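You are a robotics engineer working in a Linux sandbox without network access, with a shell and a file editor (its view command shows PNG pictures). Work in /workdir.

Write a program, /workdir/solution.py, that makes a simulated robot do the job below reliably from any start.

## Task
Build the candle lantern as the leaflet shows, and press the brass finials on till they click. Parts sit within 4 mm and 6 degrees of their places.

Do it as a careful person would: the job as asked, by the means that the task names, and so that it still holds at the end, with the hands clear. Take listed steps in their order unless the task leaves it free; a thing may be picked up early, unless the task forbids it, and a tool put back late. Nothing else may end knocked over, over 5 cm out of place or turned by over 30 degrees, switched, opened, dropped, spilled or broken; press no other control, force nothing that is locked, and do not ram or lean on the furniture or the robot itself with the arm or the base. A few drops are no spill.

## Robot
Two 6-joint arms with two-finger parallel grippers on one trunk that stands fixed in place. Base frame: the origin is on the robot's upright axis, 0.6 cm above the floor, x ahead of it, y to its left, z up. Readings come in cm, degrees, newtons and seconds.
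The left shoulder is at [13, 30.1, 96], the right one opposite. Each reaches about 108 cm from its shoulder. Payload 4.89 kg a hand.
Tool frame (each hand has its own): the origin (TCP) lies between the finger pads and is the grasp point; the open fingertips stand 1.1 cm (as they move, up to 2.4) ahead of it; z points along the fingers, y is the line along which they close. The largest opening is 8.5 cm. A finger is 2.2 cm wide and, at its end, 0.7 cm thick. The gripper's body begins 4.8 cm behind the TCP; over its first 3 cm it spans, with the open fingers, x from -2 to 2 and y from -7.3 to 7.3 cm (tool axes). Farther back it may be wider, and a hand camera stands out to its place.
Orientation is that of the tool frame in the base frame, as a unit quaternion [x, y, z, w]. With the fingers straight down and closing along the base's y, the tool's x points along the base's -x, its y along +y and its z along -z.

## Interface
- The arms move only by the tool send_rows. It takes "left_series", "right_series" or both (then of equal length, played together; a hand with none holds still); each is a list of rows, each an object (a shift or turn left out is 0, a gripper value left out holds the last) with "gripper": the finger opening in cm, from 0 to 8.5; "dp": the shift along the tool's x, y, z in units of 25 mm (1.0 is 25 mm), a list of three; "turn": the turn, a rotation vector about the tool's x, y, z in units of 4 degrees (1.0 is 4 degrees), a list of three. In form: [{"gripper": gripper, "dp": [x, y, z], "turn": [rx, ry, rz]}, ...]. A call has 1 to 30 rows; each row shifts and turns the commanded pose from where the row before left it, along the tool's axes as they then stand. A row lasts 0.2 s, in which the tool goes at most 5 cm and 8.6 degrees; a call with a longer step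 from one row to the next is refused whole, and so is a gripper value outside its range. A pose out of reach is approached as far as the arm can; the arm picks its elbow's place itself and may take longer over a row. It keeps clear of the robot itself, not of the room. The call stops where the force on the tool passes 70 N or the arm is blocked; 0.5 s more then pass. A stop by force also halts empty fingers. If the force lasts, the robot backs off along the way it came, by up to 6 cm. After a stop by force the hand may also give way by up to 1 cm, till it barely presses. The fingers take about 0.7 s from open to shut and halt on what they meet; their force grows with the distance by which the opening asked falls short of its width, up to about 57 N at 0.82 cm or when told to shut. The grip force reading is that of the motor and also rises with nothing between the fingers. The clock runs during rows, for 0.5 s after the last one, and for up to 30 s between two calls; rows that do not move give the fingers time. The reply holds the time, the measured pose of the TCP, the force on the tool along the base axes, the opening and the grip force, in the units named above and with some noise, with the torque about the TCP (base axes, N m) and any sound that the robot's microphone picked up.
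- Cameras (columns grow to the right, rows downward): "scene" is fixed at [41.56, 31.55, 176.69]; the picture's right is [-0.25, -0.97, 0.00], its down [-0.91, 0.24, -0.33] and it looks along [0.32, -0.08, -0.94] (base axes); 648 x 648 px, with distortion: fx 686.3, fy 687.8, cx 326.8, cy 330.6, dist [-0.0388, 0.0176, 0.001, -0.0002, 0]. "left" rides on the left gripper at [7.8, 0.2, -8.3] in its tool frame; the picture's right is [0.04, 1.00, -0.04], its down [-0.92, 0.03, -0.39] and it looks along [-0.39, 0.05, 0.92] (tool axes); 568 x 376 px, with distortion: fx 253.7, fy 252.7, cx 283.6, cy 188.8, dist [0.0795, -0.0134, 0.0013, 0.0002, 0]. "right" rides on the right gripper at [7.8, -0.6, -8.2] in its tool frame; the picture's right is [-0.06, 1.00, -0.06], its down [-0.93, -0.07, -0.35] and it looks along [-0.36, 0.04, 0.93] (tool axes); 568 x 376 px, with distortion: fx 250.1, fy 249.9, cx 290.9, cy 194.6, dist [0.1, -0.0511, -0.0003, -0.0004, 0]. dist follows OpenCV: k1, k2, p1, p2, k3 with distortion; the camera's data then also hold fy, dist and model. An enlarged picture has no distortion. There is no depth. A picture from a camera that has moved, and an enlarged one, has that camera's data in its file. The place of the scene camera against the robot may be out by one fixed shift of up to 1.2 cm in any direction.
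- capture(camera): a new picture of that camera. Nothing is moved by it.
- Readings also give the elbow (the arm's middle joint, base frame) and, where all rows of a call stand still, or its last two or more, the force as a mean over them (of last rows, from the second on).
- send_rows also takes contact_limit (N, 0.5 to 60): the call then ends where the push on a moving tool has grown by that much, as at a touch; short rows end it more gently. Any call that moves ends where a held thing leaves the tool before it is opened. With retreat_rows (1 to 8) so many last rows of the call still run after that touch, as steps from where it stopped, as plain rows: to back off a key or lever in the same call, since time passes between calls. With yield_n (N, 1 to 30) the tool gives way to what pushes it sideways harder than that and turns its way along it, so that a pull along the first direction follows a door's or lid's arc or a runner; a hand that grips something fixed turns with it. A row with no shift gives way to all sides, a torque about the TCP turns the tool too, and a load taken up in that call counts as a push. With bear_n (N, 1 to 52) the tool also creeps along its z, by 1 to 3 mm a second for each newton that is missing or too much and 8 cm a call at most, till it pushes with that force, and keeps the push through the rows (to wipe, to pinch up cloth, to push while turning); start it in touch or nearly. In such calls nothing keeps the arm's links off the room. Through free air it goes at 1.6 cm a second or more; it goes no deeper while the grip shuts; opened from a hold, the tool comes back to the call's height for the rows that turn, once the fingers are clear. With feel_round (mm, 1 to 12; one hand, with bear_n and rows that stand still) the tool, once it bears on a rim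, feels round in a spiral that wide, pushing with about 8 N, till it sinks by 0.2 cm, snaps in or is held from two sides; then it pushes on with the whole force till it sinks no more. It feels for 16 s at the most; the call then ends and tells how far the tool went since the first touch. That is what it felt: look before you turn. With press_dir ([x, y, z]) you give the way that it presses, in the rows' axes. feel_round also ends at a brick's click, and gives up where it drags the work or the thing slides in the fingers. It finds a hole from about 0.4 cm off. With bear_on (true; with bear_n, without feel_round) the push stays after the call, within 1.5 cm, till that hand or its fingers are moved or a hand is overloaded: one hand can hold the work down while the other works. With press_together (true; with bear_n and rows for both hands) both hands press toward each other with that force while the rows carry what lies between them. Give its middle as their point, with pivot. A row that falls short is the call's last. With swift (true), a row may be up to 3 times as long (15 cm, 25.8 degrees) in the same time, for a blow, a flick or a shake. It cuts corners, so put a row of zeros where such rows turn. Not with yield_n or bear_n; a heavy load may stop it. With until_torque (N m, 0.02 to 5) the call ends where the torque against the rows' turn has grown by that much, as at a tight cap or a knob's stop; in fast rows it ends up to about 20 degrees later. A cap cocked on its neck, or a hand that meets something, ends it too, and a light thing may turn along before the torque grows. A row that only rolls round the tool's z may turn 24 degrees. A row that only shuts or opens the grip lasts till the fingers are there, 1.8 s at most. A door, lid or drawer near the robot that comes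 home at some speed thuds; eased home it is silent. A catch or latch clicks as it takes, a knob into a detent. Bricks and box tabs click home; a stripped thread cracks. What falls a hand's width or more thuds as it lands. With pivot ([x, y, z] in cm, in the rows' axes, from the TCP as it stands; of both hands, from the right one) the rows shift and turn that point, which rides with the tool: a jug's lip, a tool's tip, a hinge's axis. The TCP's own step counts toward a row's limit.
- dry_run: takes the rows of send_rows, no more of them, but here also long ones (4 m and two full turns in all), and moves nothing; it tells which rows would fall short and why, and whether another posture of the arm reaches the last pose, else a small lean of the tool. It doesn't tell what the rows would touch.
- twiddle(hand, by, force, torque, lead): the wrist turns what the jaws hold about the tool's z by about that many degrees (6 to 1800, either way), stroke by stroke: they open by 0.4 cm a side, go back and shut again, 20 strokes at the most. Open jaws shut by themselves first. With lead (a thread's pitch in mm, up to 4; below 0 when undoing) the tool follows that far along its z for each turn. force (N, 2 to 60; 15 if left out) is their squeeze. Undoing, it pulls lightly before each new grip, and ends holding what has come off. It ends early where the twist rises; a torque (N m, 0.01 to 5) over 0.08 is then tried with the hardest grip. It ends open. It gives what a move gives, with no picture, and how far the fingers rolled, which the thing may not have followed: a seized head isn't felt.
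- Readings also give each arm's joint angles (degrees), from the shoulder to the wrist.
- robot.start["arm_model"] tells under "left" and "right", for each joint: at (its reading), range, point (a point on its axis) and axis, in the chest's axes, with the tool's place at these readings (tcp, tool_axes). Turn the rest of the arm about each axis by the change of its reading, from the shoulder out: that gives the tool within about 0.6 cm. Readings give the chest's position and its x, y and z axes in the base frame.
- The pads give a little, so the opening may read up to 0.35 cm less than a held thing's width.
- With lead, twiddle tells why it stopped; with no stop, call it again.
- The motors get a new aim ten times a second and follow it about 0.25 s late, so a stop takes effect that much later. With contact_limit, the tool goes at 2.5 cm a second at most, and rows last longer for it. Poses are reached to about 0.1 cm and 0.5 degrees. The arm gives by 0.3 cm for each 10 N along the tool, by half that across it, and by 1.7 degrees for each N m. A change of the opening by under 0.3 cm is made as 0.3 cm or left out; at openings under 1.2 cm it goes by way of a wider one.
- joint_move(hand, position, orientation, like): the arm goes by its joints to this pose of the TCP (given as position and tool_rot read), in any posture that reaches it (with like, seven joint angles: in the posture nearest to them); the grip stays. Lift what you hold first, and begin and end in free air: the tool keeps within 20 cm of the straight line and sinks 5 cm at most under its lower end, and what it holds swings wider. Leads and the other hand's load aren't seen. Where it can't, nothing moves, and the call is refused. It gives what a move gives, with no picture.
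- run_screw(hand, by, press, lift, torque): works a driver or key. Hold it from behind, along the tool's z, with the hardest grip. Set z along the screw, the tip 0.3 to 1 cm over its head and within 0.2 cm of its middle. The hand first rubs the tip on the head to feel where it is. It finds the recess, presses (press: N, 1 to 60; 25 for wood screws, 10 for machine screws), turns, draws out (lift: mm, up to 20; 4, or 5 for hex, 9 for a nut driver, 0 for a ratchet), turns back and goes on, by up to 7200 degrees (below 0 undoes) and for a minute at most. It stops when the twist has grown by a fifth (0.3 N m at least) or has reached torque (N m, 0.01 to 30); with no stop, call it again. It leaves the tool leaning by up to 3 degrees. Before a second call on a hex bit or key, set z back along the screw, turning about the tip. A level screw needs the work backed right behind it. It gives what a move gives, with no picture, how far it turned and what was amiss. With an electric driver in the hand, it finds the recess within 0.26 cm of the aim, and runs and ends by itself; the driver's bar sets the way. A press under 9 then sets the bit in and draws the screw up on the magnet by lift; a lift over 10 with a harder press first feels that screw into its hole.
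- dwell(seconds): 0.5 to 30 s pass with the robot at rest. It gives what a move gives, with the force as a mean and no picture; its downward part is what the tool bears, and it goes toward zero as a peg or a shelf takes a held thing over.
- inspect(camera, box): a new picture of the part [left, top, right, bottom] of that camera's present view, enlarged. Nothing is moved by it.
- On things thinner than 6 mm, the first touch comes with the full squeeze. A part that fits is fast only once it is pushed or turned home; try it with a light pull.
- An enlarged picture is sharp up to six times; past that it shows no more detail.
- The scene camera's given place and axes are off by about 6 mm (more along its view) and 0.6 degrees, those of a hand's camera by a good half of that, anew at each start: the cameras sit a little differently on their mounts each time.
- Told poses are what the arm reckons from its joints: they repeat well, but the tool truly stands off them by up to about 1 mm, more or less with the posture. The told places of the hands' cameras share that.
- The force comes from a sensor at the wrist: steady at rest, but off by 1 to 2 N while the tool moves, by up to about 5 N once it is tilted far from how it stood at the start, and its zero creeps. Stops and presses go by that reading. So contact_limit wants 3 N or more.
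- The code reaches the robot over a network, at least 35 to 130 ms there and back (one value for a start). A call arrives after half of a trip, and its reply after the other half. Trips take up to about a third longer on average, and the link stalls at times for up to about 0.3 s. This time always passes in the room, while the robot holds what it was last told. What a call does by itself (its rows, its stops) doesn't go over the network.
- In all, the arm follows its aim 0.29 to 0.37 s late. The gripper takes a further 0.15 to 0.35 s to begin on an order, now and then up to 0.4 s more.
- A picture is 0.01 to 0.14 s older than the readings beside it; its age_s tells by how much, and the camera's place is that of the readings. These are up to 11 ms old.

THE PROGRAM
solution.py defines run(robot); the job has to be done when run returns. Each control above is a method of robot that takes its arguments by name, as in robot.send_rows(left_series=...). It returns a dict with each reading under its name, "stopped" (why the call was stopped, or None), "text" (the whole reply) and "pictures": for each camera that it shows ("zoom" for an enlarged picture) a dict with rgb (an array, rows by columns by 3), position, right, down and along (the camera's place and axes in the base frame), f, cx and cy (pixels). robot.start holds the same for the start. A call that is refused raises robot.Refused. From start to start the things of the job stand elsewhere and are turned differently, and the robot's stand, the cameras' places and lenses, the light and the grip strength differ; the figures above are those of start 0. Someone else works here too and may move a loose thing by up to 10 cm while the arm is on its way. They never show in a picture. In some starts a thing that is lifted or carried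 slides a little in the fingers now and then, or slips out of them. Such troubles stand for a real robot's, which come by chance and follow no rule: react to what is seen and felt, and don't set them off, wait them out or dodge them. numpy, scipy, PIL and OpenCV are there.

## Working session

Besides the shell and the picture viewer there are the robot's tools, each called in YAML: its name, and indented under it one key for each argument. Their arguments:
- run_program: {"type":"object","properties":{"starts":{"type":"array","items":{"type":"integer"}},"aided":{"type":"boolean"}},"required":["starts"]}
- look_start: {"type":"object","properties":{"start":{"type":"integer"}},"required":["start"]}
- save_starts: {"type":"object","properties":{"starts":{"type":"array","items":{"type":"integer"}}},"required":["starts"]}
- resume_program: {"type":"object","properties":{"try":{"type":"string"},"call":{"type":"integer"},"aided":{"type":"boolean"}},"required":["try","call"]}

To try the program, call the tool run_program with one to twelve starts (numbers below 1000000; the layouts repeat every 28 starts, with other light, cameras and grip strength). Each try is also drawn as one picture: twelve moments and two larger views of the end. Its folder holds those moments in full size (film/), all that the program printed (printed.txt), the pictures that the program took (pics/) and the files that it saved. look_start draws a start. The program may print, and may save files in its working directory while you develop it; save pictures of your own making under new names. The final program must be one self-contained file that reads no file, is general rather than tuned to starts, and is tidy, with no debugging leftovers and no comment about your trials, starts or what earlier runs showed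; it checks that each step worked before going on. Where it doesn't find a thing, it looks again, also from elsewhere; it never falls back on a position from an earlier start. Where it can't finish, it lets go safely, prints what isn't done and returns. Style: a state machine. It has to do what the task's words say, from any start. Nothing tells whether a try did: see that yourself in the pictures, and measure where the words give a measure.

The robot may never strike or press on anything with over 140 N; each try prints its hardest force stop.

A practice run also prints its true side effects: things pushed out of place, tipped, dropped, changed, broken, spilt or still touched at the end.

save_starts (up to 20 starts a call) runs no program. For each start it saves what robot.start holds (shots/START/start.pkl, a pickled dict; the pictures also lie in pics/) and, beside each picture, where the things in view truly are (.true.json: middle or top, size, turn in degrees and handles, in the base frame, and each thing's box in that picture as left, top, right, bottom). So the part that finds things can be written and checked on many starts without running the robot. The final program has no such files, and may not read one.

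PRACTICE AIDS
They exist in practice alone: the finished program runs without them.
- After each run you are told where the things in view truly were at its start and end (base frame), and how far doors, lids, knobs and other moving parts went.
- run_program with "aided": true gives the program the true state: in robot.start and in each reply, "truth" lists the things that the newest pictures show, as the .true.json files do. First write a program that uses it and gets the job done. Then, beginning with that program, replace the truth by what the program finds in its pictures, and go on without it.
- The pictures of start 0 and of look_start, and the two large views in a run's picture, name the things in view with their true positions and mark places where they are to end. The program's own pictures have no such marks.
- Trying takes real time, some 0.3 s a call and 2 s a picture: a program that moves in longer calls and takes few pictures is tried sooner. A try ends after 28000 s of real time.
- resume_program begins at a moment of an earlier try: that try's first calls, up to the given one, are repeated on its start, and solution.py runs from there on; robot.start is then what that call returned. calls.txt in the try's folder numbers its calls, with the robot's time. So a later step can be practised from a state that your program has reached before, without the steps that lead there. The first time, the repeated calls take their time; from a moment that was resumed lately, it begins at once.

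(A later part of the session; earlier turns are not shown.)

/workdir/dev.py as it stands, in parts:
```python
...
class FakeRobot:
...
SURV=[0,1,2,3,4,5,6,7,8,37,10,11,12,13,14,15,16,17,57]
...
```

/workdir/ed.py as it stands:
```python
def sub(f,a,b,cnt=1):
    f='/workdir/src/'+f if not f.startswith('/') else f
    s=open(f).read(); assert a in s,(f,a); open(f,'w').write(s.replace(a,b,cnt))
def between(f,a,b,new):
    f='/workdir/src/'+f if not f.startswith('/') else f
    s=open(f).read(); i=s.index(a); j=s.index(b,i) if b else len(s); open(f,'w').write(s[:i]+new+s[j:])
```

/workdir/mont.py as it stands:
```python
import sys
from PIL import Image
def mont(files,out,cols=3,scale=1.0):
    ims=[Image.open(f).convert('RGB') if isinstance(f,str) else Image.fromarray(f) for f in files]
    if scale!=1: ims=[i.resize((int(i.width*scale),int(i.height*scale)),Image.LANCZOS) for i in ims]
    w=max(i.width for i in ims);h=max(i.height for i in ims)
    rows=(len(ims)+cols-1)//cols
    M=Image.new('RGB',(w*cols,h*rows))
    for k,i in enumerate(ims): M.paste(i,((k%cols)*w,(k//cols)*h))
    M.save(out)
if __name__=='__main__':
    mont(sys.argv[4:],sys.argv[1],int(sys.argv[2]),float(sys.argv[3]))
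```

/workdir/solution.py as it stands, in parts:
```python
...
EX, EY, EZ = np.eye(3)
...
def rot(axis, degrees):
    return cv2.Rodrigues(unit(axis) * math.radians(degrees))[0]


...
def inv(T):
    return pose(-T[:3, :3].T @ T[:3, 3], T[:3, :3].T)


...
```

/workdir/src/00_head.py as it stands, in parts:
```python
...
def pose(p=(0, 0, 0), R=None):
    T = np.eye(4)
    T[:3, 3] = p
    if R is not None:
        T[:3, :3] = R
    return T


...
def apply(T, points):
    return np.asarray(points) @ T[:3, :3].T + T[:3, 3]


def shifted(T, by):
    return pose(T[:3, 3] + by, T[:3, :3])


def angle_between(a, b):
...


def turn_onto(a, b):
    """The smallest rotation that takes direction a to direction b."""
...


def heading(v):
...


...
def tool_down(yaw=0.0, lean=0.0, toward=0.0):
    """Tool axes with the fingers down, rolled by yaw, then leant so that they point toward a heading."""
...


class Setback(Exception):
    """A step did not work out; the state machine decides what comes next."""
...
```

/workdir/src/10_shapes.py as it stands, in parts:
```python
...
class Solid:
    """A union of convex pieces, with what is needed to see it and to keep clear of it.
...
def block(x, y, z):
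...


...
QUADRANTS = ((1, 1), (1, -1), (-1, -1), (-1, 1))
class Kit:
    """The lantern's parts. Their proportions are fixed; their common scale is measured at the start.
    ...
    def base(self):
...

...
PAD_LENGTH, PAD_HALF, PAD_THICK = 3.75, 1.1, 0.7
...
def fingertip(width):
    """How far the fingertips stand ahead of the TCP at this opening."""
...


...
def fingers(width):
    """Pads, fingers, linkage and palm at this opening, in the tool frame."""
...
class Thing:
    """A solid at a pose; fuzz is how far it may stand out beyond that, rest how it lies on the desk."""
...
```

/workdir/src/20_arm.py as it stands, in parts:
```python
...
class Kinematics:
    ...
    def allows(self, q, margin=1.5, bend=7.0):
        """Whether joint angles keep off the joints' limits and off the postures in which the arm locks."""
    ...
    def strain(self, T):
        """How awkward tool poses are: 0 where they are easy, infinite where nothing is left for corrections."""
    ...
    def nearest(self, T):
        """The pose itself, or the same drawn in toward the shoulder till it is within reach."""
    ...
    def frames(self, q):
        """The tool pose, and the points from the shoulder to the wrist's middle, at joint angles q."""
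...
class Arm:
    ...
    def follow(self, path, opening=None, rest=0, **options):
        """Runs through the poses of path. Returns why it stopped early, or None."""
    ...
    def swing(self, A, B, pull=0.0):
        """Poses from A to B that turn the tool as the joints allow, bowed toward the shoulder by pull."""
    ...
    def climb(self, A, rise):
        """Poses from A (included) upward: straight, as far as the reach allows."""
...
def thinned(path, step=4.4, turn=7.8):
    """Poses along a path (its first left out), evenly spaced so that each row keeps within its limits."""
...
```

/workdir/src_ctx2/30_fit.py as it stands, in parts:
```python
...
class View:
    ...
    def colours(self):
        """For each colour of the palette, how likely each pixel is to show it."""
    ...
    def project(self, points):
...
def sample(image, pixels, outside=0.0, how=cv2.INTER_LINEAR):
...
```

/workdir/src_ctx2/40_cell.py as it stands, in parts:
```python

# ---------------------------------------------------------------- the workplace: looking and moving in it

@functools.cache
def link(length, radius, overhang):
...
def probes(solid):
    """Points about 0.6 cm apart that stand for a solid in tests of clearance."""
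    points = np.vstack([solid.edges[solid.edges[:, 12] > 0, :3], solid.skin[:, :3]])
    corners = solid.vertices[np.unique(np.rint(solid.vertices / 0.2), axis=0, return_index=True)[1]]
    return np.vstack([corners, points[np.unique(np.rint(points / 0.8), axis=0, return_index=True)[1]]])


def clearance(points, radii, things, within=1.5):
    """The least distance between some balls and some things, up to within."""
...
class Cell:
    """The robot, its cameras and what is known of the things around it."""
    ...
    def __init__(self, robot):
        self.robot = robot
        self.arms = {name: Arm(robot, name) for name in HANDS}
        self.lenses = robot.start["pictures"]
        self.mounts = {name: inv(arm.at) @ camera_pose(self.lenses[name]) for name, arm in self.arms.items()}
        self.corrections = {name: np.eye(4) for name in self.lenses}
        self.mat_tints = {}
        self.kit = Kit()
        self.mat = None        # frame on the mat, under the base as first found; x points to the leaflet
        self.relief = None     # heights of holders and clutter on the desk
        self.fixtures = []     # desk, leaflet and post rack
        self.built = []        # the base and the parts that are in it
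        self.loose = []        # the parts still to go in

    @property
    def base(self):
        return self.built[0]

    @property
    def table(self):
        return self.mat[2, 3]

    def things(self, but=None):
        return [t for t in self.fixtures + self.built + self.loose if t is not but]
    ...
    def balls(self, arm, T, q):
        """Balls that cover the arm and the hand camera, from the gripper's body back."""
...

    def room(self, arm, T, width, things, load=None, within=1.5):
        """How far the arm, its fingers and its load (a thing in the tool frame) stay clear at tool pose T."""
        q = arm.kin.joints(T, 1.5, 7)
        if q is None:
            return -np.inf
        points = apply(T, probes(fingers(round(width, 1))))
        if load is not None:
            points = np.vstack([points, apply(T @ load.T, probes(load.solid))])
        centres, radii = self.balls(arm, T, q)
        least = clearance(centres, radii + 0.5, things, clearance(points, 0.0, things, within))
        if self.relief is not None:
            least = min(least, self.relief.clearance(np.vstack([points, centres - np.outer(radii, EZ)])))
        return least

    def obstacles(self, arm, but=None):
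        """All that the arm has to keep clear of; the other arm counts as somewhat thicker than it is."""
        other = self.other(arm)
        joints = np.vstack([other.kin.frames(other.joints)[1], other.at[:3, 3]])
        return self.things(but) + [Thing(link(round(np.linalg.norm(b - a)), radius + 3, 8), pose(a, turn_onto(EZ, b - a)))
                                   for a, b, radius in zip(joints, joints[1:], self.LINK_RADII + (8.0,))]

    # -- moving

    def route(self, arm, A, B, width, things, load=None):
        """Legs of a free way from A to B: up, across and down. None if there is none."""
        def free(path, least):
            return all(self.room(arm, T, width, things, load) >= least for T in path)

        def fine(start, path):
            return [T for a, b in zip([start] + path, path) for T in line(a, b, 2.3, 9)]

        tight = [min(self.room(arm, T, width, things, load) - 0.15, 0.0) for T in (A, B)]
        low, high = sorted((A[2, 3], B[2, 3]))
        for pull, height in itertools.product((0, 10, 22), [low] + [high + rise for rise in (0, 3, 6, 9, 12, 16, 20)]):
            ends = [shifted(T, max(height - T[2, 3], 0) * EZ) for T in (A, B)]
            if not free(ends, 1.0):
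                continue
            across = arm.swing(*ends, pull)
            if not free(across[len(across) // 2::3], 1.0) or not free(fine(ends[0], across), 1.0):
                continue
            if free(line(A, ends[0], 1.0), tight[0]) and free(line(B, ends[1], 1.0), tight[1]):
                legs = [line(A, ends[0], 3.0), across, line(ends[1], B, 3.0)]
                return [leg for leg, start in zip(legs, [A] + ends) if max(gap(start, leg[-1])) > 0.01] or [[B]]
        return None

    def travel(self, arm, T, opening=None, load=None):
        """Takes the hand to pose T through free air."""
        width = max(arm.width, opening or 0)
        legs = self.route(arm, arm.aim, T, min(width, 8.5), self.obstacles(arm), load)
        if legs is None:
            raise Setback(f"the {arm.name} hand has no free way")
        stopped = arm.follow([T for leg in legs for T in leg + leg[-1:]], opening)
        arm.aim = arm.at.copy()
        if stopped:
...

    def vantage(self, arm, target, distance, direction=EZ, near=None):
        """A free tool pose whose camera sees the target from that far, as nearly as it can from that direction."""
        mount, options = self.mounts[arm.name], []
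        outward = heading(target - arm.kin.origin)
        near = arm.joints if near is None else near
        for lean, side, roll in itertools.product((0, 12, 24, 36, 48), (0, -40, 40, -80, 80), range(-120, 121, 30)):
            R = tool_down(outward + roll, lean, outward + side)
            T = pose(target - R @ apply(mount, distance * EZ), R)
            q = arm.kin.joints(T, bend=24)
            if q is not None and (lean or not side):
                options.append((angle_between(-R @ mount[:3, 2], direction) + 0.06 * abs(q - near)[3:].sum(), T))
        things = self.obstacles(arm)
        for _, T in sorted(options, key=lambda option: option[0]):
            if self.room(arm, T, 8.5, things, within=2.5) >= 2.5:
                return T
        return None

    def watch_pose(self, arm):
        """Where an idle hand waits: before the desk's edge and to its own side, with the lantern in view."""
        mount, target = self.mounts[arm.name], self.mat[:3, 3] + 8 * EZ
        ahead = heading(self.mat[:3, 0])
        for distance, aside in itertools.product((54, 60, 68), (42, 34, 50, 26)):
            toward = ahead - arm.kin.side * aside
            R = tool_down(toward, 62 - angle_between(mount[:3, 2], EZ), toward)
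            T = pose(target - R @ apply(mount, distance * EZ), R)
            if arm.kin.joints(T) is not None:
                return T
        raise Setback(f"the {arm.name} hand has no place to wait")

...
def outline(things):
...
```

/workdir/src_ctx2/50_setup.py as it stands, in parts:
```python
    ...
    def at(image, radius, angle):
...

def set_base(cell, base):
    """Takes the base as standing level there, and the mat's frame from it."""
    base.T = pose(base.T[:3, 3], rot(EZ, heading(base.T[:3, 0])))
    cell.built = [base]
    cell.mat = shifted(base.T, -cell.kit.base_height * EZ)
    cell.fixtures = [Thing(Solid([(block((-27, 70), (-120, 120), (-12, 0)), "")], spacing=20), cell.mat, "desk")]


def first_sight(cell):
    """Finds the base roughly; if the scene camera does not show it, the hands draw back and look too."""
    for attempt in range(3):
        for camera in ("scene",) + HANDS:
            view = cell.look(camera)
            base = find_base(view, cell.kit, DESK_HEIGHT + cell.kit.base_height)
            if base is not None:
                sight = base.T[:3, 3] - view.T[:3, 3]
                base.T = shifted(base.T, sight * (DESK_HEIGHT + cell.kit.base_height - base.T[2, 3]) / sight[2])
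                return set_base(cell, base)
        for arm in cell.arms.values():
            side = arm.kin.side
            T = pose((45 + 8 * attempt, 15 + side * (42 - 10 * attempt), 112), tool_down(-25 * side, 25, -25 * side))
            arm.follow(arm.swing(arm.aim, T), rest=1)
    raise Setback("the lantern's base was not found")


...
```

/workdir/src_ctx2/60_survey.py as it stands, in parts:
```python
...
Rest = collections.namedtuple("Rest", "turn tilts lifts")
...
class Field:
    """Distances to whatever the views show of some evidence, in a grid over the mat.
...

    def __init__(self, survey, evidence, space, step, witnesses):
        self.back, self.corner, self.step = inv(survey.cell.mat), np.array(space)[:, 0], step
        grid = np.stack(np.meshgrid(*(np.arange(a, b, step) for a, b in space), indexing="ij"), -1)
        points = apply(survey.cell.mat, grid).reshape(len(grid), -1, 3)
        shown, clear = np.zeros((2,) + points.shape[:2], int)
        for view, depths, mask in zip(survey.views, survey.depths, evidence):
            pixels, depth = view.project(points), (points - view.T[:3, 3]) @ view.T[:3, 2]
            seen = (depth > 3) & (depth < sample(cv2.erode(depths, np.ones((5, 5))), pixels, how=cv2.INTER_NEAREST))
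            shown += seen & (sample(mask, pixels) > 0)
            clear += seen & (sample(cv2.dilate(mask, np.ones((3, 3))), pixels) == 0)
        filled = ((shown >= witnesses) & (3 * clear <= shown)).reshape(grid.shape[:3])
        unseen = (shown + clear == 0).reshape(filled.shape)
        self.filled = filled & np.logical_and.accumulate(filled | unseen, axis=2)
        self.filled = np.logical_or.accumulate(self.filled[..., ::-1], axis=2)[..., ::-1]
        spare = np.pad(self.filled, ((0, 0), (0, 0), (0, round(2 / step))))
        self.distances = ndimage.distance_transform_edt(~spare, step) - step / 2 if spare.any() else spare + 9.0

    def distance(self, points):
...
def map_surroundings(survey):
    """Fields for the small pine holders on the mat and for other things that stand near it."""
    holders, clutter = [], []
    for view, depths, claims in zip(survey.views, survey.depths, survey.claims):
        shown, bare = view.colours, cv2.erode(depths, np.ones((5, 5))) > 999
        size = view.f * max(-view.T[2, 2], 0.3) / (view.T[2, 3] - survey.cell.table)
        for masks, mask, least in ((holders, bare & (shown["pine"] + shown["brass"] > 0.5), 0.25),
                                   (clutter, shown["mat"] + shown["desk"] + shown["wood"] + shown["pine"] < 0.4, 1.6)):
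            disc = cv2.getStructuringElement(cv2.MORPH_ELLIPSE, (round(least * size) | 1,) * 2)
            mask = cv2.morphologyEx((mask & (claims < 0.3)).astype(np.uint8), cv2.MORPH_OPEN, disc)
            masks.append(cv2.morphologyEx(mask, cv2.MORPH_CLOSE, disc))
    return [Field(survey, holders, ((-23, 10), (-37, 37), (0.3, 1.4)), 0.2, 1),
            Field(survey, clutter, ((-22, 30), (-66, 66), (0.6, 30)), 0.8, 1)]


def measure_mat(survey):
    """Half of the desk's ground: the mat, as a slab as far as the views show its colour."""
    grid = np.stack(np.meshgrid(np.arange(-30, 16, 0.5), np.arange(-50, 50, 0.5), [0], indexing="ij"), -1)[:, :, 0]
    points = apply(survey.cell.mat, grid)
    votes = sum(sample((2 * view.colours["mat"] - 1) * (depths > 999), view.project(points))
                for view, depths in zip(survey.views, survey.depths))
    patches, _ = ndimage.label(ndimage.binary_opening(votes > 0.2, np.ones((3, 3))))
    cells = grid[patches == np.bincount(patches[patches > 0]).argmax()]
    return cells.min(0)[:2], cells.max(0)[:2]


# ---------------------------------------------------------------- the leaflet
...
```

```bash
cd /workdir && python3 - <<'EOF'
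exec(open('ed.py').read())
f='40_cell.py'
sub(f,'Points about 0.6 cm apart','Points about 0.8 cm apart')
between(f,'        self.kit = Kit()','    @property\n    def base','''        self.random = np.random.default_rng(0)
        self.kit = Kit()
        self.mat = None        # frame on the mat, under the base as first found; x points to the leaflet
        self.ground = []       # the desk and the mat
        self.fields = []       # distances to the holders and to the clutter on the desk
        self.fixtures = []     # the leaflet and the posts' rack
        self.built = []        # the base and the parts that are in it
        self.loose = []        # the parts still to go in

''')
between(f,'    def room(self','    # -- moving','''    def hand_room(self, T, width, things, within=1.5):
        """How far the fingers stay clear of the things and the fields at tool pose T."""
        hand = Thing(fingers(round(width, 1)), T)
        least = self.part_room(hand, things, within)
        near = [apply(t.T, probes(t.solid)) for t in things
                if t.kind in self.kit.solids and np.linalg.norm(t.middle - T[:3, 3]) < t.solid.radius + 9]
        return clearance(np.vstack(near), 0.0, [hand], least) if near else least

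    def part_room(self, part, things, within=1.5):
        points = apply(part.T, probes(part.solid))
        return min([clearance(points, 0.0, things, within)] + [f.distance(points).min() for f in self.fields])

    def arm_room(self, arm, T, things, within=1.5):
        """How far the arm and its camera stay clear of the things, the ground and the fields at tool pose T."""
        q = arm.kin.joints(T)
        if not arm.kin.allows(q):
            return -np.inf
        centres, radii = self.balls(arm, T, q)
        return min([clearance(centres, radii + 0.3, things + self.ground, within)]
                   + [(f.distance(centres) - radii).min() for f in self.fields])

    def room(self, arm, T, width, things, load=None, within=1.5):
        """How far the arm, its fingers and its load (a thing in the tool frame) stay clear at tool pose T."""
        least = self.arm_room(arm, T, things, within)
        if least > -np.inf:
            least = self.hand_room(T, width, things + self.ground, least)
            if load is not None:
                least = self.part_room(load.at(T @ load.T), things + self.ground, least)
        return least

    def obstacles(self, arm, parked=False):
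        """What the arm has to keep clear of. The other arm, as it stands or parked, counts as thicker than it is."""
        other = self.other(arm)
        T = self.watch_pose(other) if parked else other.at
        joints = np.vstack([other.kin.frames(other.kin.joints(T))[1], T[:3, 3]])
        return self.things() + [Thing(link(round(np.linalg.norm(b - a)), radius + 3, 8), pose(a, turn_onto(EZ, b - a)))
                                for a, b, radius in zip(joints, joints[1:], self.LINK_RADII + (8.0,))]

''')
between(f,'    def route(self','    def vantage(','''    def route(self, arm, A, B, width, things, load=None):
        """The rows of a free way from A to B: up, across and down. None if there is none."""
        def free(path, least):
            return all(self.room(arm, T, width, things, load, max(least, 0) + 0.1) >= least for T in path)

        tight = [min(self.room(arm, T, width, things, load) - 0.12, 0.2) for T in (A, B)]
        low, high = sorted((A[2, 3], B[2, 3]))
        heights = [max(low, self.table + 13)] + [max(high, self.table + 13) + rise for rise in (0, 3, 6, 10, 14, 19)]
        for (spare, pull), height in itertools.product(((2, 0), (2, 10), (1, 0), (1, 12), (1, 25)), heights):
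            up, down = (arm.climb(T, max(height - T[2, 3], 0)) for T in (A, B))
            if not free([up[-1], down[-1]], spare):
                continue
            across = arm.swing(up[-1], down[-1], pull)
            if (free(across[2::4], spare) and free(thinned([up[-1]] + across, 2.2), spare)
                    and free(up[1:], tight[0]) and free(down[1:], tight[1])):
                legs = (thinned(up, 2.5)[:len(up) - 1], across, thinned(down[::-1], 2.5)[:len(down) - 1])
                return [T for leg in legs for T in leg + leg[-1:]]
        return None

    def travel(self, arm, T, opening=None, load=None):
        """Takes the hand to pose T through free air; the fingers go to the opening once they are clear."""
        path = self.route(arm, arm.aim, T, min(arm.width, opening or 8.5), self.obstacles(arm), load)
        if path is None:
            raise Setback(f"the {arm.name} hand has no free way")
        stopped = arm.follow(path, opening, int(np.argmax([min(T[2, 3], self.table + 22) for T in path])))
        arm.aim = arm.at.copy()
        if stopped:
            raise Setback(stopped)

''')
sub(f,'''            q = arm.kin.joints(T, bend=24)
            if q is not None and (lean or not side):''','''            q = arm.kin.joints(T)
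            if arm.kin.allows(q, 6, 24) and (lean or not side):''')
sub(f,'if arm.kin.joints(T) is not None:','if arm.kin.strain(T) < np.inf:')
f='50_setup.py'
between(f,'    cell.fixtures = [Thing(Solid','\n\ndef first_sight','''    cell.ground = [slab(cell, (-27, 70), (-120, 120), (-40, 0))]
''')
sub(f,'def set_base(','''def slab(cell, x, y, z):
    return Thing(Solid([(block(x, y, z), "")], spacing=20), cell.mat)


def set_base(''')
f='60_survey.py'
between(f,'def measure_mat','\n\n# ------','''def measure_mat(survey):
    """The ranges of x and y over which the views show the mat's colour."""
    grid = np.stack(np.meshgrid(np.arange(-36, 24, 0.5), np.arange(-56, 56, 0.5), [0], indexing="ij"), -1)[:, :, 0]
    points = apply(survey.cell.mat, grid)
    votes = sum(sample((2 * view.colours["mat"] - 1) * (depths > 999), view.project(points))
                for view, depths in zip(survey.views, survey.depths))
    mat = ndimage.binary_opening(votes > 0.2, np.ones((2, 2)))
    patches, _ = ndimage.label(ndimage.binary_closing(mat, np.ones((1, 23))))
    cells = grid[mat & (patches == np.bincount(patches[patches > 0]).argmax())]
    return np.percentile(cells[:, :2], (0.4, 99.6), axis=0).T
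''')
sub(f,'''        filled = ((shown >= witnesses) & (3 * clear <= shown)).reshape(grid.shape[:3])
''','''        filled = ((shown > 0) & (3 * clear <= shown)).reshape(grid.shape[:3])
        filled = ndimage.binary_opening(filled, np.ones((least, least, 1)))
''')
sub(f,'space, step, witnesses)','space, step, least)')
sub(f,'(0.6, 30)), 0.8, 1)','(0.6, 30)), 0.8, 3)')
sub(f,'''round(2 / step))))''','''12)))''')
EOF
cat > src/70_plan.py <<'EOF'


# ---------------------------------------------------------------- the leaflet's steps, and how parts can be held

# A part's place in the base's frame; how far above it the part enters; how far above it the fingers let go.
Step = collections.namedtuple("Step", "kind seat lead short")
Grip = collections.namedtuple("Grip", "T width back cost")


def leaflet_steps(kit, tiers):
    """The steps in the leaflet's order; within each, the far places come first."""
    corners = [np.array([a, b, 0]) * kit.pitch for a, b in QUADRANTS]
    steps = [Step("post", pose(corner), kit.tenon_length, 0) for corner in corners]
    steps.append(Step("candle", pose(), kit.ring_height, 0))
    for (tier, colour), yaw in itertools.product(enumerate(tiers), (90, 0, 180, 270)):
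        seat = pose(R=rot(EZ, yaw)) @ pose((0, -kit.pitch, (2 * tier + 1) * kit.slat_rise))
        steps.append(Step(colour, seat, kit.post_height - 2 * tier * kit.slat_rise, 0 if tier else 0.9))
    steps.append(Step("top", pose(kit.post_height * EZ, rot(EZ, 90)), kit.peg_length, 0))
    return steps + [Step("finial", pose(corner + (kit.post_height + kit.top_thick) * EZ),
                         kit.peg_length - kit.top_thick, 0.3) for corner in corners]


def symmetries(kind):
    """The turns that leave a part as it is."""
    if kind in SLATS:
        return np.array([pose()] + [pose(R=rot(axis, 180)) for axis in (EX, EY, EZ)])
    return np.array([pose(R=rot(EZ, yaw)) for yaw in range(0, 360, dict(base=360, top=180, post=90).get(kind, 15))])


def grip_at(solid, T, width, cost=0.0):
    """The grip with the tool at T in the part's frame; back is how far the tool must draw back to be clear."""
    return Grip(T, width, fingertip(width) - apply(inv(T), solid.vertices)[:, 2].min() + 0.9, cost)


@functools.cache
def grips(kit, kind):
    """The ways to hold a part. The fingers lean about the line along which they close."""
    found = []

    def add(point, lean, depth, width, cost, aside=0.0, frame=np.eye(3)):
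        R = frame @ rot(EY, lean) @ tool_down()
        found.append(grip_at(kit.solids[kind], pose(point + R @ (aside, 0, depth - fingertip(width)), R), width, cost))

    def skimming(lean, lowest, edge=PAD_HALF):
        """The depth at which the pads' lowest corner lies so far under the point."""
        return (lowest - edge * abs(math.sin(math.radians(lean)))) / math.cos(math.radians(lean))

    if kind == "base":
        for lean, yaw in itertools.product((0, -8, 8, -16, 16, 24), range(0, 360, 15)):
            add(kit.ring_height * EZ, lean, skimming(lean, 0.6), 2 * kit.ring_out, 0.3 * abs(lean), frame=rot(EZ, yaw))
    elif kind == "post":
        for lean, depth in itertools.product(range(-90, 91, 10), (1.3, 0.85, 0.3)):
            add((kit.post_height - 1.8) * EZ, lean, depth, 2 * kit.post_half, 0.15 * abs(lean) + 10 * (1.3 - depth))
    elif kind == "candle":
        for lean in range(-90, 91, 10):
            add((kit.candle_height - 2.0) * EZ, lean, 1.0, 2 * kit.candle_radius, 0.15 * abs(lean))
    elif kind == "top":
        for lean, roll in itertools.product(range(-30, 31, 10), repeat=2):
            add(kit.handle_height * EZ, lean, 1.0, 2 * kit.handle_radius, 0.15 * abs(lean) + 0.6 * abs(roll),
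                frame=rot(EX, roll))
    elif kind == "finial":
        head = 0.635 * kit.finial_height * EZ
        for lean in range(-90, 91, 10):
            add(head, lean, 0.75, 2 * kit.head, 0.1 * abs(lean))
            add(head, lean, 0.54, 2 * kit.head, 0.1 * abs(lean) + 5, aside=0.45 * np.sign(lean))
    else:
        for lean, x, depth in itertools.product(range(-45, 46, 9), range(-2, 3), (1.3, 0.7)):
            add(np.array([x, 0, kit.waist]), lean, depth, 2 * kit.slat_thick,
                0.15 * abs(lean) + 1.5 * abs(x) + 20 * (1.3 - depth))
        for lean, x in itertools.product((-18, 0, 18), (-1, 1)):
            add(np.array([x * (kit.slat_half - 0.5), 0, kit.slat_rise]), lean, 0.7, 2 * kit.slat_thick, 22)
        for lean, (x, half) in itertools.product(range(-60, 61, 15), ((0, kit.waist), (kit.slat_half - 0.8, kit.slat_rise))):
            corner = np.sign(lean) * 0.5 * PAD_HALF
            add(np.array([x, 0, 0]), lean, skimming(lean, kit.slat_thick - 0.1, abs(corner)), 2 * half,
                0.3 * abs(lean), aside=corner, frame=rot(EX, -90))
    return found


# ---------------------------------------------------------------- planning the moves

# A pose of a part; the straight way that it needs above that; the loose part that lies there, if any.
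Spot = collections.namedtuple("Spot", "T lead cost part", defaults=(0.0, None))
Hold = collections.namedtuple("Hold", "arm spot grip T opening")

# The ways to set a part down for a new grip: its turn, the range of its headings, the cost.
UPENDED, ON_SIDE = rot(EY, 90), rot(EX, 90)
SLAT_STANDS = ((np.eye(3), 180, 0), (UPENDED, 180, 25), (ON_SIDE, 180, 5))
STANDS = dict(base=(), top=((np.eye(3), 180, 0),), post=((np.eye(3), 90, 25), (ON_SIDE, 360, 10)),
              candle=((np.eye(3), 1, 0), (UPENDED, 360, 25)), finial=((np.eye(3), 1, 0), (UPENDED, 360, 10)),
              teal=SLAT_STANDS, red=SLAT_STANDS)


def spot_of(part):
    """Where a loose part lies. A round one is taken as rolled so that its y is level."""
    R = part.T[:3, :3]
    if part.kind in ("candle", "finial"):
        R = rot(EZ, heading(R[:, 2])) @ rot(EY, angle_between(R[:, 2], EZ))
    return Spot(pose(part.T[:3, 3], R), dict(base=0.0, post=2.4).get(part.kind, 1.7), 0.0, part)


def seat_of(base, step):
    return Spot(shifted(base @ step.seat, step.short * EZ), step.lead - step.short + 0.6)


def resting_spots(cell, kind):
    """Poses in which a part can be set down on the bare mat, at a few places far from all else."""
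    solid, corners = cell.kit.solids[kind], cell.ground[-1].solid.vertices[:, :2]
    low, high = corners.min(0), corners.max(0)
    grid = np.array([(x, y, 0.9) for x in np.arange(low[0], high[0]) for y in np.arange(low[1], high[1])])
    points = apply(cell.mat, grid)
    room = np.min([t.solid.distance(apply(inv(t.T), points), 12) for t in cell.things()]
                  + [field.distance(points) for field in cell.fields]
                  + [np.minimum(grid[:, :2] - low, high - grid[:, :2]).min(1) + 0.5], axis=0)
    needed = dict(top=8.5, post=6.5, finial=2.5, candle=3.5).get(kind, 4.8)
    spots = []
    for _ in range(6):
        best = np.argmax(np.where(room < needed, -np.inf, room.clip(0, needed + 2) - 0.1 * grid[:, 0]))
        if room[best] < needed:
            break
        room[np.linalg.norm(points - points[best], axis=1) < 9] = 0
        for turn, headings, cost in STANDS[kind]:
            for yaw in range(0, headings, 30):
                R = rot(EZ, yaw) @ turn
                place = np.r_[(points[best] - R @ solid.centre)[:2], cell.table - (solid.vertices @ R[2]).min()]
                spots.append(Spot(pose(place, R), 1.5, cost))
    return spots


class Planner:
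    """Finds the cheapest way to bring a part to a goal, setting it down for a new grip where need be.

    costs holds, for each spot, arm, grip and symmetry, what it costs to hold the part there like that.
    At first it only tells of reach; clearance is looked into for the entries that a best way uses.
    """

    REGRIP, UNTESTED, MOST_MOVES = 60.0, 5.0, 4

    def __init__(self, cell, kind, starts, goals, held=None, whim=0.0):
        """Starts are spots; or there are none, and held is the arm and the grip that hold the part now."""
        self.cell, self.kind, self.held = cell, kind, held
        self.arms = list(cell.arms.values())
        self.grips = grips(cell.kit, kind) + ([held[1]] if held else [])
        self.spots = starts + goals + resting_spots(cell, kind)
        self.starts, self.goals = np.arange(len(starts)), len(starts) + np.arange(len(goals))
        self.things = [cell.obstacles(arm, parked=True) for arm in self.arms]
        self.openings = {}
        self.tools = (np.array([s.T for s in self.spots])[:, None, None] @ symmetries(kind)
                      @ np.array([g.T for g in self.grips])[:, None])
        spot, grip, turn = np.nonzero((self.tools[..., 2, 2] < 0.05) & (abs(self.tools[..., 2, 1]) < 0.6))
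        tools = np.array([self.tools[spot, grip, turn]] * 3)
        tools[1, :, 2, 3] += np.array([s.lead for s in self.spots])[spot]
        tools[2, :, :3, 3] -= np.array([g.back for g in self.grips])[grip, None] * tools[0, :, :3, 2]
        shared = (np.array([g.cost for g in self.grips])[grip] + np.array([s.cost for s in self.spots])[spot]) / 2
        shared += self.UNTESTED + 12 * (1 + tools[0, :, 2, 2]) + 10 * abs(tools[0, :, 2, 1])
        self.costs = np.full((len(self.spots), len(self.arms)) + self.tools.shape[1:3], np.inf)
        for k, arm in enumerate(self.arms):
            self.costs[spot, k, grip, turn] = shared + arm.kin.strain(tools).max(0) + whim * cell.random.random(len(spot))

    def best_way(self):
        """The entries of costs along the cheapest way, from the first pick to the last release; or None."""
        costs = self.costs.min(3).reshape(len(self.spots), -1)
        lying, holding = np.full(len(costs), np.inf), np.full(costs.shape[1], np.inf)
        lying[self.starts] = 0
        if self.held:
            holding[(self.arms.index(self.held[0]) + 1) * len(self.grips) - 1] = 0
        layers = []
        for move in range(self.MOST_MOVES):
            picks = lying[:, None] + costs
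            releases = (picks.min(0) if move or not self.held else holding) + costs
            lying = releases.min(1) + self.REGRIP
            layers.append((picks.argmin(0), releases.argmin(1), lying[self.goals]))
            lying[:self.goals[-1] + 1] = np.inf
        totals = np.array([layer[2] for layer in layers])
        if totals.min() == np.inf:
            return None
        last, goal = np.unravel_index(totals.argmin(), totals.shape)
        way, spot = [], self.goals[goal]
        for picked_at, held_by, _ in layers[last::-1]:
            arm, grip = divmod(held_by[spot], len(self.grips))
            way = [(s, arm, grip, self.costs[s, arm, grip].argmin()) for s in (picked_at[held_by[spot]], spot)] + way
            spot = way[0][0]
        self.total = totals.min()  #DEV
        return way[1:] if self.held else way

    def tightness(self, entry):
        """What the lack of room costs for an entry. Notes the best opening for it."""
        cell, (arm, spot, grip, T, _) = self.cell, self.hold(entry)
        things = [t for t in self.things[entry[1]] if t is not spot.part]
        corners = apply(T, fingers(round(grip.width, 1)).vertices)
        if clearance(corners, 0.0, cell.ground) < 0.03 or cell.arm_room(arm, T, things, 0.3) < 0.2:
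            return np.inf
        room = -np.inf
        for spare in (0.9, 0.55, 0.32):
            if room < min(spare, 0.5):
                free = min(cell.hand_room(T, grip.width + 2 * spare, things, 0.6), spare + 0.05)
                if free > room + 0.03:
                    room, self.openings[entry] = free, grip.width + 2 * spare
        if room < 0.03:
            return np.inf
        part, others = Thing(cell.kit.solids[self.kind], spot.T), [t for t in cell.loose if t is not spot.part]
        for height in np.arange(spot.lead, 0, -1.2):
            above = shifted(T, height * EZ)
            if (cell.arm_room(arm, above, things, 0.3) < 0.2 or cell.hand_room(above, grip.width, things, 0.1) < 0.03
                    or clearance(apply(part.T, probes(part.solid)) + height * EZ, 0.0, others, 0) < -0.18):
                return np.inf
        return 60 * max(0.5 - room, 0)

    def hold(self, entry):
        spot, arm, grip, turn = entry
        return Hold(self.arms[arm], self.spots[spot], self.grips[grip], self.tools[spot, grip, turn],
                    self.openings.get(entry))

    def reachable(self, entry):
        """Whether the hand can get to an entry from above, both empty and with the part."""
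        arm, spot, grip, T, opening = self.hold(entry)
        part = Thing(self.cell.kit.solids[self.kind], spot.T, self.kind)
        things = [t for t in self.things[entry[1]] if t is not spot.part]
        aloft = arm.kin.nearest(shifted(T, (self.cell.table + 32 - T[2, 3]) * EZ))
        return (self.cell.route(arm, T @ pose(-grip.back * EZ), aloft, opening, things + [part]) is not None
                and (not spot.lead or self.cell.route(arm, shifted(T, spot.lead * EZ), aloft, grip.width, things,
                                                      part.at(inv(T) @ spot.T)) is not None))

    def first_move(self):
        """The holds for the pick (unless the part is held) and the release of the first move; or None."""
        tested, reached = set(), set()
        while (way := self.best_way()) is not None:
            order = [way[0], way[-1]] + way
            entry = next((e for e in order if e not in tested), None)
            if entry is not None:
                tested.add(entry)
                self.costs[entry] += self.tightness(entry) - self.UNTESTED
                continue
            entry = next((e for e in order if e not in reached), None)
            if entry is None:
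                self.way, self.tested = way, tested  #DEV
                return [self.hold(e) for e in way[:1 if self.held else 2]]
            reached.add(entry)
            if not self.reachable(entry):
                self.costs[entry] = np.inf
        self.tested = tested  #DEV
        return None
EOF
cat >> dev.py <<'EOF'
def found_cell(s):
    L=pickle.load(open(f'/workdir/tmp/cell{s}.pkl','rb'));cell=Cell(FakeRobot(L['start']));cell.kit=Kit(L['scale'])
    set_base(cell,Thing(cell.kit.solids['base'],L['base'],'base'))
    found,LT,tiers,F,m=pickle.load(open(f'/workdir/tmp/found{s}.pkl','rb'))
    th=[Thing(cell.kit.solids[k],T,k,rest=Rest(*r)) for k,T,r in found]
    cell.fixtures=[t for t in th if t.kind=='rack']+[Thing(Solid([(block((-21,21),(0,29.7),(-.2,0)),"")],spacing=.8),LT,'leaflet')]
    cell.loose=[t for t in th if t.kind!='rack']
    for d in F:
        f=Field.__new__(Field);f.__dict__=d;cell.fields.append(f)
    cell.ground=[slab(cell,(-27,70),(-120,120),(-40,-MAT_THICKNESS)),slab(cell,*m,(-2,0))]
    return cell,tiers
EOF
sed -i 's/,\*m,out/,m.ravel(),out/' tmp/det.py; time bash tmp/det.sh | grep -v ^tiers
```

```text
0 teal n 19 t 14 0 [-21.    9.5 -34.5  34.5] [] [] rej {}
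1 teal n 19 t 26 0 [-21.5  10.  -35.   35. ] [] [] rej {teal: 8, red: 12}
2 teal n 19 t 20 0 [-22.  10. -36.  36.] [] [] rej {}
3 teal n 19 t 23 0 [-21.    9.5 -34.   34. ] [] [] rej {candle: 3}
4 teal n 19 t 18 0 [-22.  10. -36.  36.] [] [] rej {}
5 red n 19 t 17 0 [-21.    9.5 -34.5  34.5] [] [] rej {}
6 red n 19 t 18 0 [-21.    9.5 -34.   34. ] [] [] rej {rack: 1}
7 teal n 19 t 17 0 [-22.  10. -36.  36.] [] [] rej {}
8 teal n 19 t 18 0 [-22.  10. -36.  36.] [] [] rej {rack: 1}
37 teal n 19 t 22 0 [-22.5  10.5 -36.5  36. ] [(post, 1.18, [4.0, 30.0, 7.0])] [(post, (0.69, 1160, 0.7))] rej {post: 1, teal: 1}
10 teal n 19 t 16 0 [-20.5   9.5 -34.   33.5] [] [] rej {}
11 red n 19 t 21 0 [-21.    9.5 -34.   34. ] [] [] rej {rack: 2}
12 teal n 19 t 18 0 [-20.5   9.5 -33.5  33.5] [] [] rej {rack: 1}
13 teal n 19 t 20 0 [-22.   10.  -35.5  35.5] [] [] rej {}
14 teal n 19 t 20 0 [-21.    9.5 -34.5  34.5] [(candle, 0.99, [8.0, 34.0, 4.0])] [] rej {}
15 teal n 19 t 24 0 [-20.5   9.5 -33.5  33.5] [] [] rej {post: 1, rack: 1, candle: 4}
16 teal n 19 t 18 0 [-21.5  10.  -35.   35. ] [] [] rej {}
17 red n 19 t 15 0 [-21.    9.5 -34.5  34.5] [] [] rej {rack: 1}
57 teal n 19 t 30 0 [-21.5  10.  -35.   35. ] [] [] rej {rack: 1, teal: 8, red: 14}
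real	3m39.775s
user	6m41.034s
sys	0m2.033s
```

```bash
cd /workdir && cat > tmp/plan.py <<'EOF'
from dev import *
def lean(T): return round(angle_between(T[:3,2],-EZ))
def sim(s,verbose=False):
    cell,tiers=found_cell(s);out=[];t0=time.time();worst=0
    for step in leaflet_steps(cell.kit,tiers):
        txt=''
        for k in range(6):
            t1=time.time()
            goal=seat_of(cell.base.T,step)
            P=Planner(cell,step.kind,[spot_of(p) for p in cell.loose if p.kind==step.kind],[goal]);mv=P.first_move()
            worst=max(worst,time.time()-t1)
            if mv is None:
                txt+='FAIL(%s%s)'%('' if np.isfinite(P.costs[P.goals]).any() else 'goal','' if np.isfinite(P.costs[P.starts]).any() else 'start')
                p=[p for p in cell.loose if p.kind==step.kind][0];break
            a,b=mv;p=a.spot.part;p.T=b.spot.T
            txt+=f'{a.arm.name[0].upper()}{lean(a.T)}>{lean(b.T)}'
            if verbose: print(step.kind,txt,round(P.total),len(P.tested),round(time.time()-t1,1),round(a.opening-a.grip.width,1),round(b.opening-a.grip.width,1),a.arm.kin.joints(a.T).round(),a.arm.kin.joints(b.T).round())
            if b.spot is goal: break
        cell.loose.remove(p);p.T=cell.base.T@step.seat;cell.built.append(p);out.append(step.kind[0]+':'+txt)
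    print(s,round(time.time()-t0),round(worst),' '.join(out),flush=True)
a=sys.argv[1:]
for s in [int(x) for x in a if x!='v']: sim(s,'v' in a)
EOF
timeout 500 ./py tmp/plan.py 0 v
```

```text
post L0>0 60 2 0.4 1.1 1.8 [ -7.  54.  52. 106.  90. -11.] [  5.  59.  42. 100.  90.   2.]
post L10>10 62 2 0.3 1.8 1.8 [-12.  49.  64. 123.  87. -15.] [ 12.  57.  49. 116.  92.   9.]
post L0>0 60 2 0.3 1.1 1.8 [ -8.  44.  69. 114.  90. -14.] [ 13.  47.  64. 111.  90.  10.]
post L0>0 60 2 0.3 1.8 1.8 [-12.  45.  68. 113.  90. -14.] [  5.  43.  71. 114.  90.   2.]
candle L0>0 60 2 0.3 1.8 1.8 [ -1.  59.  46. 105.  90.   1.] [  9.  53.  55. 108.  90.   6.]
teal L0>0 86 127 1.6 1.8 0.6 [-12.  35.  95. 130.  90.  74.] [  8.  62.  39. 101.  90. -85.]
teal R18>18 93 239 3.8 1.1 1.1 [  7.  41.  87. 131.  72. -79.] [ 29.  67.  33. 116.  99.  31.]
teal L27>27 147 202 7.6 1.1 1.8 [ 19.  66.  42. 117.  64. -72.] [ -0.  33. 116. 176.  90.  -0.]
teal L27>27L0>0 81 52 0.8 1.8 0.6 [ -0.  35.  96. 131.  90.  -0.] [  5.  52.  59. 111.  90.   2.]
teal R18>18 95 116 1.4 1.1 1.1 [  6.  61.  48. 112.  72. -81.] [ 26.  67.  32. 108.  74. -60.]
red L0>0 72 5 0.3 1.8 1.1 [-11.  41.  85. 126.  90.  76.] [  8.  61.  37.  97.  90. -85.]
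red R27>27 76 45 1.0 1.1 1.1 [  5.  45.  83. 132.  63. -81.] [ 30.  63.  43. 128. 104.  30.]
red L36>36 79 39 5.1 1.8 1.1 [ 17.  72.  33. 116.  56. -72.] [  6.  42.  91. 169.  92.   2.]
red R27>27 77 18 0.3 1.8 1.1 [  4.  48.  77. 129.  63. -82.] [ 24.  63.  40. 116.  66. -60.]
top L30>30 71 13 2.0 1.8 1.8 [ 11.  49.  65. 102.  62.  66.] [ -1.  46.  58. 102.  60.  86.]
finial L34>60 85 115 0.6 1.8 1.8 [-11.  33. 130. 195.  77. -49.] [-10.  59.  47.  85.  33.  65.]
finial R9>80 83 88 0.6 1.8 1.8 [ 34.  65.  43. 113.  84. 130.] [ 15.  74.  52. 202.  48.  -9.]
finial L9>80 79 15 0.4 1.8 1.8 [ -0.  54.  62. 110.  97. -49.] [ 10.  54. 102. 236.  82.  -1.]
0 27 8 p:L0>0 p:L10>10 p:L0>0 p:L0>0 c:L0>0 t:L0>0 t:R18>18 t:L27>27L0>0 t:R18>18 r:L0>0 r:R27>27 r:L36>36 r:R27>27 t:L30>30 f:L34>60 f:R9>80 f:L9>80 f:FAIL(start)
```

```bash
cd /workdir && cat > tmp/t.py <<'EOF'
from dev import *
for s in SURV[:8]:
    cell,tiers=found_cell(s)
    print(s,[(round(outline([p])[:,2].min()-cell.table,2).item(),round(angle_between(p.T[:3,2],EZ)),round(cell.part_room(p,[]),1).__float__()) for p in cell.loose if p.kind=='finial'],[round(outline([p])[:,2].min()-cell.table,2).item() for p in cell.loose if p.kind!='finial'])
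EOF
./py tmp/t.py; (timeout 550 ./py tmp/plan.py 1 2 3 4 5 6 7 8 > tmp/o1.txt & timeout 550 ./py tmp/plan.py 37 10 11 12 13 14 15 16 17 > tmp/o2.txt; wait); cat tmp/o1.txt tmp/o2.txt
```

```text
0 [(0.04, 88, 1.5), (0.03, 89, 1.5), (0.02, 90, 1.5), (0.05, 89, 1.5)] [0.96, 0.03, 0.41, 0.44, 0.44, 0.47, -0.01, -0.02, -0.03, 0.0, -0.01, -0.01, -0.01, 0.02]
1 [(0.05, 84, 1.5), (0.02, 85, 1.2), (-0.02, 81, 1.5), (0.04, 85, 1.5)] [1.0, 0.07, 0.5, 0.51, 0.52, 0.55, 1.38, 1.37, -0.04, 1.49, 1.54, -0.01, 1.66, 1.35]
2 [(0.05, 86, 1.5), (0.01, 88, 1.5), (0.02, 87, 1.5), (0.03, 89, 1.2)] [1.02, 0.03, 0.45, 0.48, 0.48, 0.45, -0.03, -0.02, 0.02, -0.03, -0.02, 0.03, -0.01, -0.03]
3 [(0.03, 88, 1.5), (-0.01, 88, 1.5), (0.0, 87, 1.5), (-0.03, 1, 1.5)] [0.91, 0.37, 0.41, 0.43, 0.29, 0.0, -0.04, -0.03, -0.01, -0.01, -0.02, -0.0, -0.04, -1.12]
4 [(0.02, 90, 1.5), (0.02, 88, 1.5), (0.0, 89, 1.5), (0.01, 88, 1.5)] [1.02, 0.08, 0.51, 0.48, 0.56, 0.58, -0.07, -0.03, -0.04, 0.02, 0.06, 0.07, 0.03, 0.04]
5 [(0.03, 88, 1.5), (0.07, 89, 1.5), (0.07, 87, 1.5), (0.0, 1, 1.5)] [0.93, 0.03, 0.43, 0.34, 0.36, 0.35, 0.03, 0.01, -0.05, -0.01, 0.02, -0.0, -0.01, -0.01]
6 [(0.11, 89, 1.5), (0.07, 90, 1.5), (0.01, 92, 1.5), (0.0, 88, 1.5)] [0.99, 0.05, 0.42, 0.35, 0.51, 0.55, -0.01, 0.01, 0.01, -0.03, 0.0, 0.0, 0.05, 0.01]
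7 [(-0.01, 89, 1.5), (-0.0, 87, 1.5), (-0.02, 87, 1.5), (0.01, 86, 1.5)] [0.97, -0.04, 0.43, 0.38, 0.44, 0.39, -0.06, -0.01, -0.0, -0.06, -0.02, 0.03, -0.08, -0.02]
1 25 4 p:L10>10 p:L10>10 p:L0>0 p:L0>0 c:L0>0 t:L46>45L72>18 t:R31>60L72>18 t:FAIL(start) t:FAIL(start) r:R31>60L54>36 r:R18>75R45>45 r:R30>60L72>18 r:L36>60R54>36 t:L30>30 f:L11>70 f:L6>0R10>80 f:FAIL(start) f:FAIL(start)
2 13 3 p:L20>20 p:L20>20 p:L0>0 p:L10>10 c:L10>10 t:FAIL(goal) t:R9>9 t:L9>9 t:R9>9 r:R27>27 r:R9>9 r:L9>9 r:R9>9 t:R20>20 f:L16>70 f:L7>80R20>20 f:L9>80 f:R2>0R10>80
3 13 2 p:L10>10 p:L20>20 p:L0>0 p:L10>10 c:L18>10L70>20 t:R27>27 t:R9>9 t:L0>0 t:R1>0 r:R27>27 r:L9>9 r:R18>18 r:R1>0 t:R20>20 f:L19>20 f:R8>80R10>10 f:L7>80 f:L8>80
4 34 14 p:L0>0 p:L10>10 p:L0>0 p:L0>0 c:L0>0 t:L9>9 t:R18>18 t:R1>0L0>0 t:R27>27 r:L36>36 r:R27>27 r:L1>0 r:R27>27 t:R31>31 f:L18>70 f:L8>80L10>10 f:L10>80 f:L9>80
5 11 2 p:L10>10 p:L20>20 p:L0>0 p:L0>0 c:L10>10 r:R18>18 r:R0>0 r:L0>0 r:R1>0 t:R27>27 t:R1>0 t:L0>0 t:R1>0 t:R10>10 f:L10>10 f:R9>80 f:L8>80 f:FAIL(start)
6 45 8 p:L0>0 p:L10>10 p:L0>0 p:L0>0 c:L0>0 r:L0>0 r:L27>27L0>0 r:R0>0L0>0 r:R27>27L0>0 t:L0>0 t:R36>36 t:L18>18 t:R37>36 t:L22>22 f:L12>80L0>0 f:L1>0R10>80 f:L15>0L10>80 f:FAIL(start)
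7 67 21 p:L0>0 p:L0>0 p:L0>0 p:L0>0 c:L0>0 t:L0>0 t:R9>9L0>0 t:R9>9L0>0 t:R18>18L0>0 r:L1>0 r:L26>27 r:R9>9L0>0 r:R45>45 t:L30>30 f:L47>40 f:L17>70 f:L9>80 f:FAIL(start)
8 83 29 p:L0>0 p:L1>0 p:L0>0 p:L1>0 c:L0>0 t:L0>0 t:L36>36L0>0 t:FAIL(start) t:R45>45L0>0 r:L0>0 r:L1>0 r:L18>18 r:L45>45 t:L31>31 f:L41>50 f:L10>80L0>0 f:L15>0L10>80 f:L16>90
37 84 73 p:L10>10 p:L20>20 p:L0>0 p:L10>10 c:L0>0 t:FAIL(goal) t:L9>9 t:L45>45L0>0 t:R18>18 r:R45>45 r:L9>9 r:FAIL(start) r:R18>18 t:R30>30 f:L14>70 f:R19>70 f:L9>80 f:L15>80
10 11 2 p:L10>10 p:L20>20 p:L0>0 p:L10>10 c:L10>10 t:FAIL(goal) t:L9>9 t:L0>0 t:R18>18 r:R45>45 r:R18>18 r:L45>45 r:R27>27 t:R31>31 f:L17>70 f:L19>70L20>20 f:FAIL(start) f:FAIL(start)
11 71 19 p:L0>0 p:L0>0 p:L0>0 p:L0>0 c:L0>0 r:L0>0 r:L0>0 r:L9>9 r:L27>27L0>0 t:L18>18 t:L45>45 t:R36>36L0>0 t:R36>36L0>0 t:FAIL() f:L0>0 f:L19>70L0>0 f:L8>80 f:FAIL(start)
12 27 9 p:L10>10 p:L10>10 p:L0>0 p:L0>0 c:L0>0 t:L9>9 t:L0>0 t:R9>9L0>0 t:R18>18 r:L36>36 r:R27>27 r:L36>36 r:R27>27 t:L30>30 f:L9>10 f:L9>80L10>10 f:L25>70 f:FAIL(start)
13 25 4 p:L20>20 p:L30>30 p:L10>10 p:L10>10 c:L10>10 t:R18>18 t:R1>0 t:L9>9 t:R1>0 r:R27>27 r:R1>0 r:L9>9 r:R1>0 t:R20>20 f:L19>70 f:L16>80R10>10 f:L2>0L10>80 f:L0>0L10>80
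14 48 16 p:L0>0 p:L0>0 p:L0>0 p:L0>0 c:L0>0 t:L0>0 t:L0>0 t:L18>18 t:R0>0L0>0 r:L27>27 r:L27>27 r:R18>18L0>0 r:R36>36 t:R36>36 f:L18>70 f:L9>80L0>0 f:L8>80 f:FAIL(start)
15 74 27 p:L0>0 p:L0>0 p:L0>0 p:L0>0 c:FAIL(start) t:L1>0 t:L18>18 t:L27>27L0>0 t:L45>45L0>0 r:L0>0 r:L1>0 r:R27>27L0>0 r:R27>27L0>0 t:L10>10 f:L9>80 f:L8>80L0>0 f:R17>70 f:L7>80
16 13 2 p:L20>20 p:L30>30 p:L10>10 p:L10>10 c:L10>10 t:FAIL(goal) t:L18>18 t:R0>0L9>9 t:R18>18 r:R45>45 r:R18>18 r:R36>36 r:R18>18 t:R30>30 f:L15>70 f:L9>80R30>30 f:L7>80 f:FAIL(start)
17 88 33 p:L0>0 p:L0>0 p:L0>0 p:L0>0 c:L0>0 r:L0>0 r:L27>27L0>0 r:L36>36L0>0 r:R18>18L0>0 t:L1>0 t:L18>18 t:L18>18 t:R45>45 t:R41>41 f:L17>70 f:L9>80L0>0 f:L8>80 f:FAIL(start)
```

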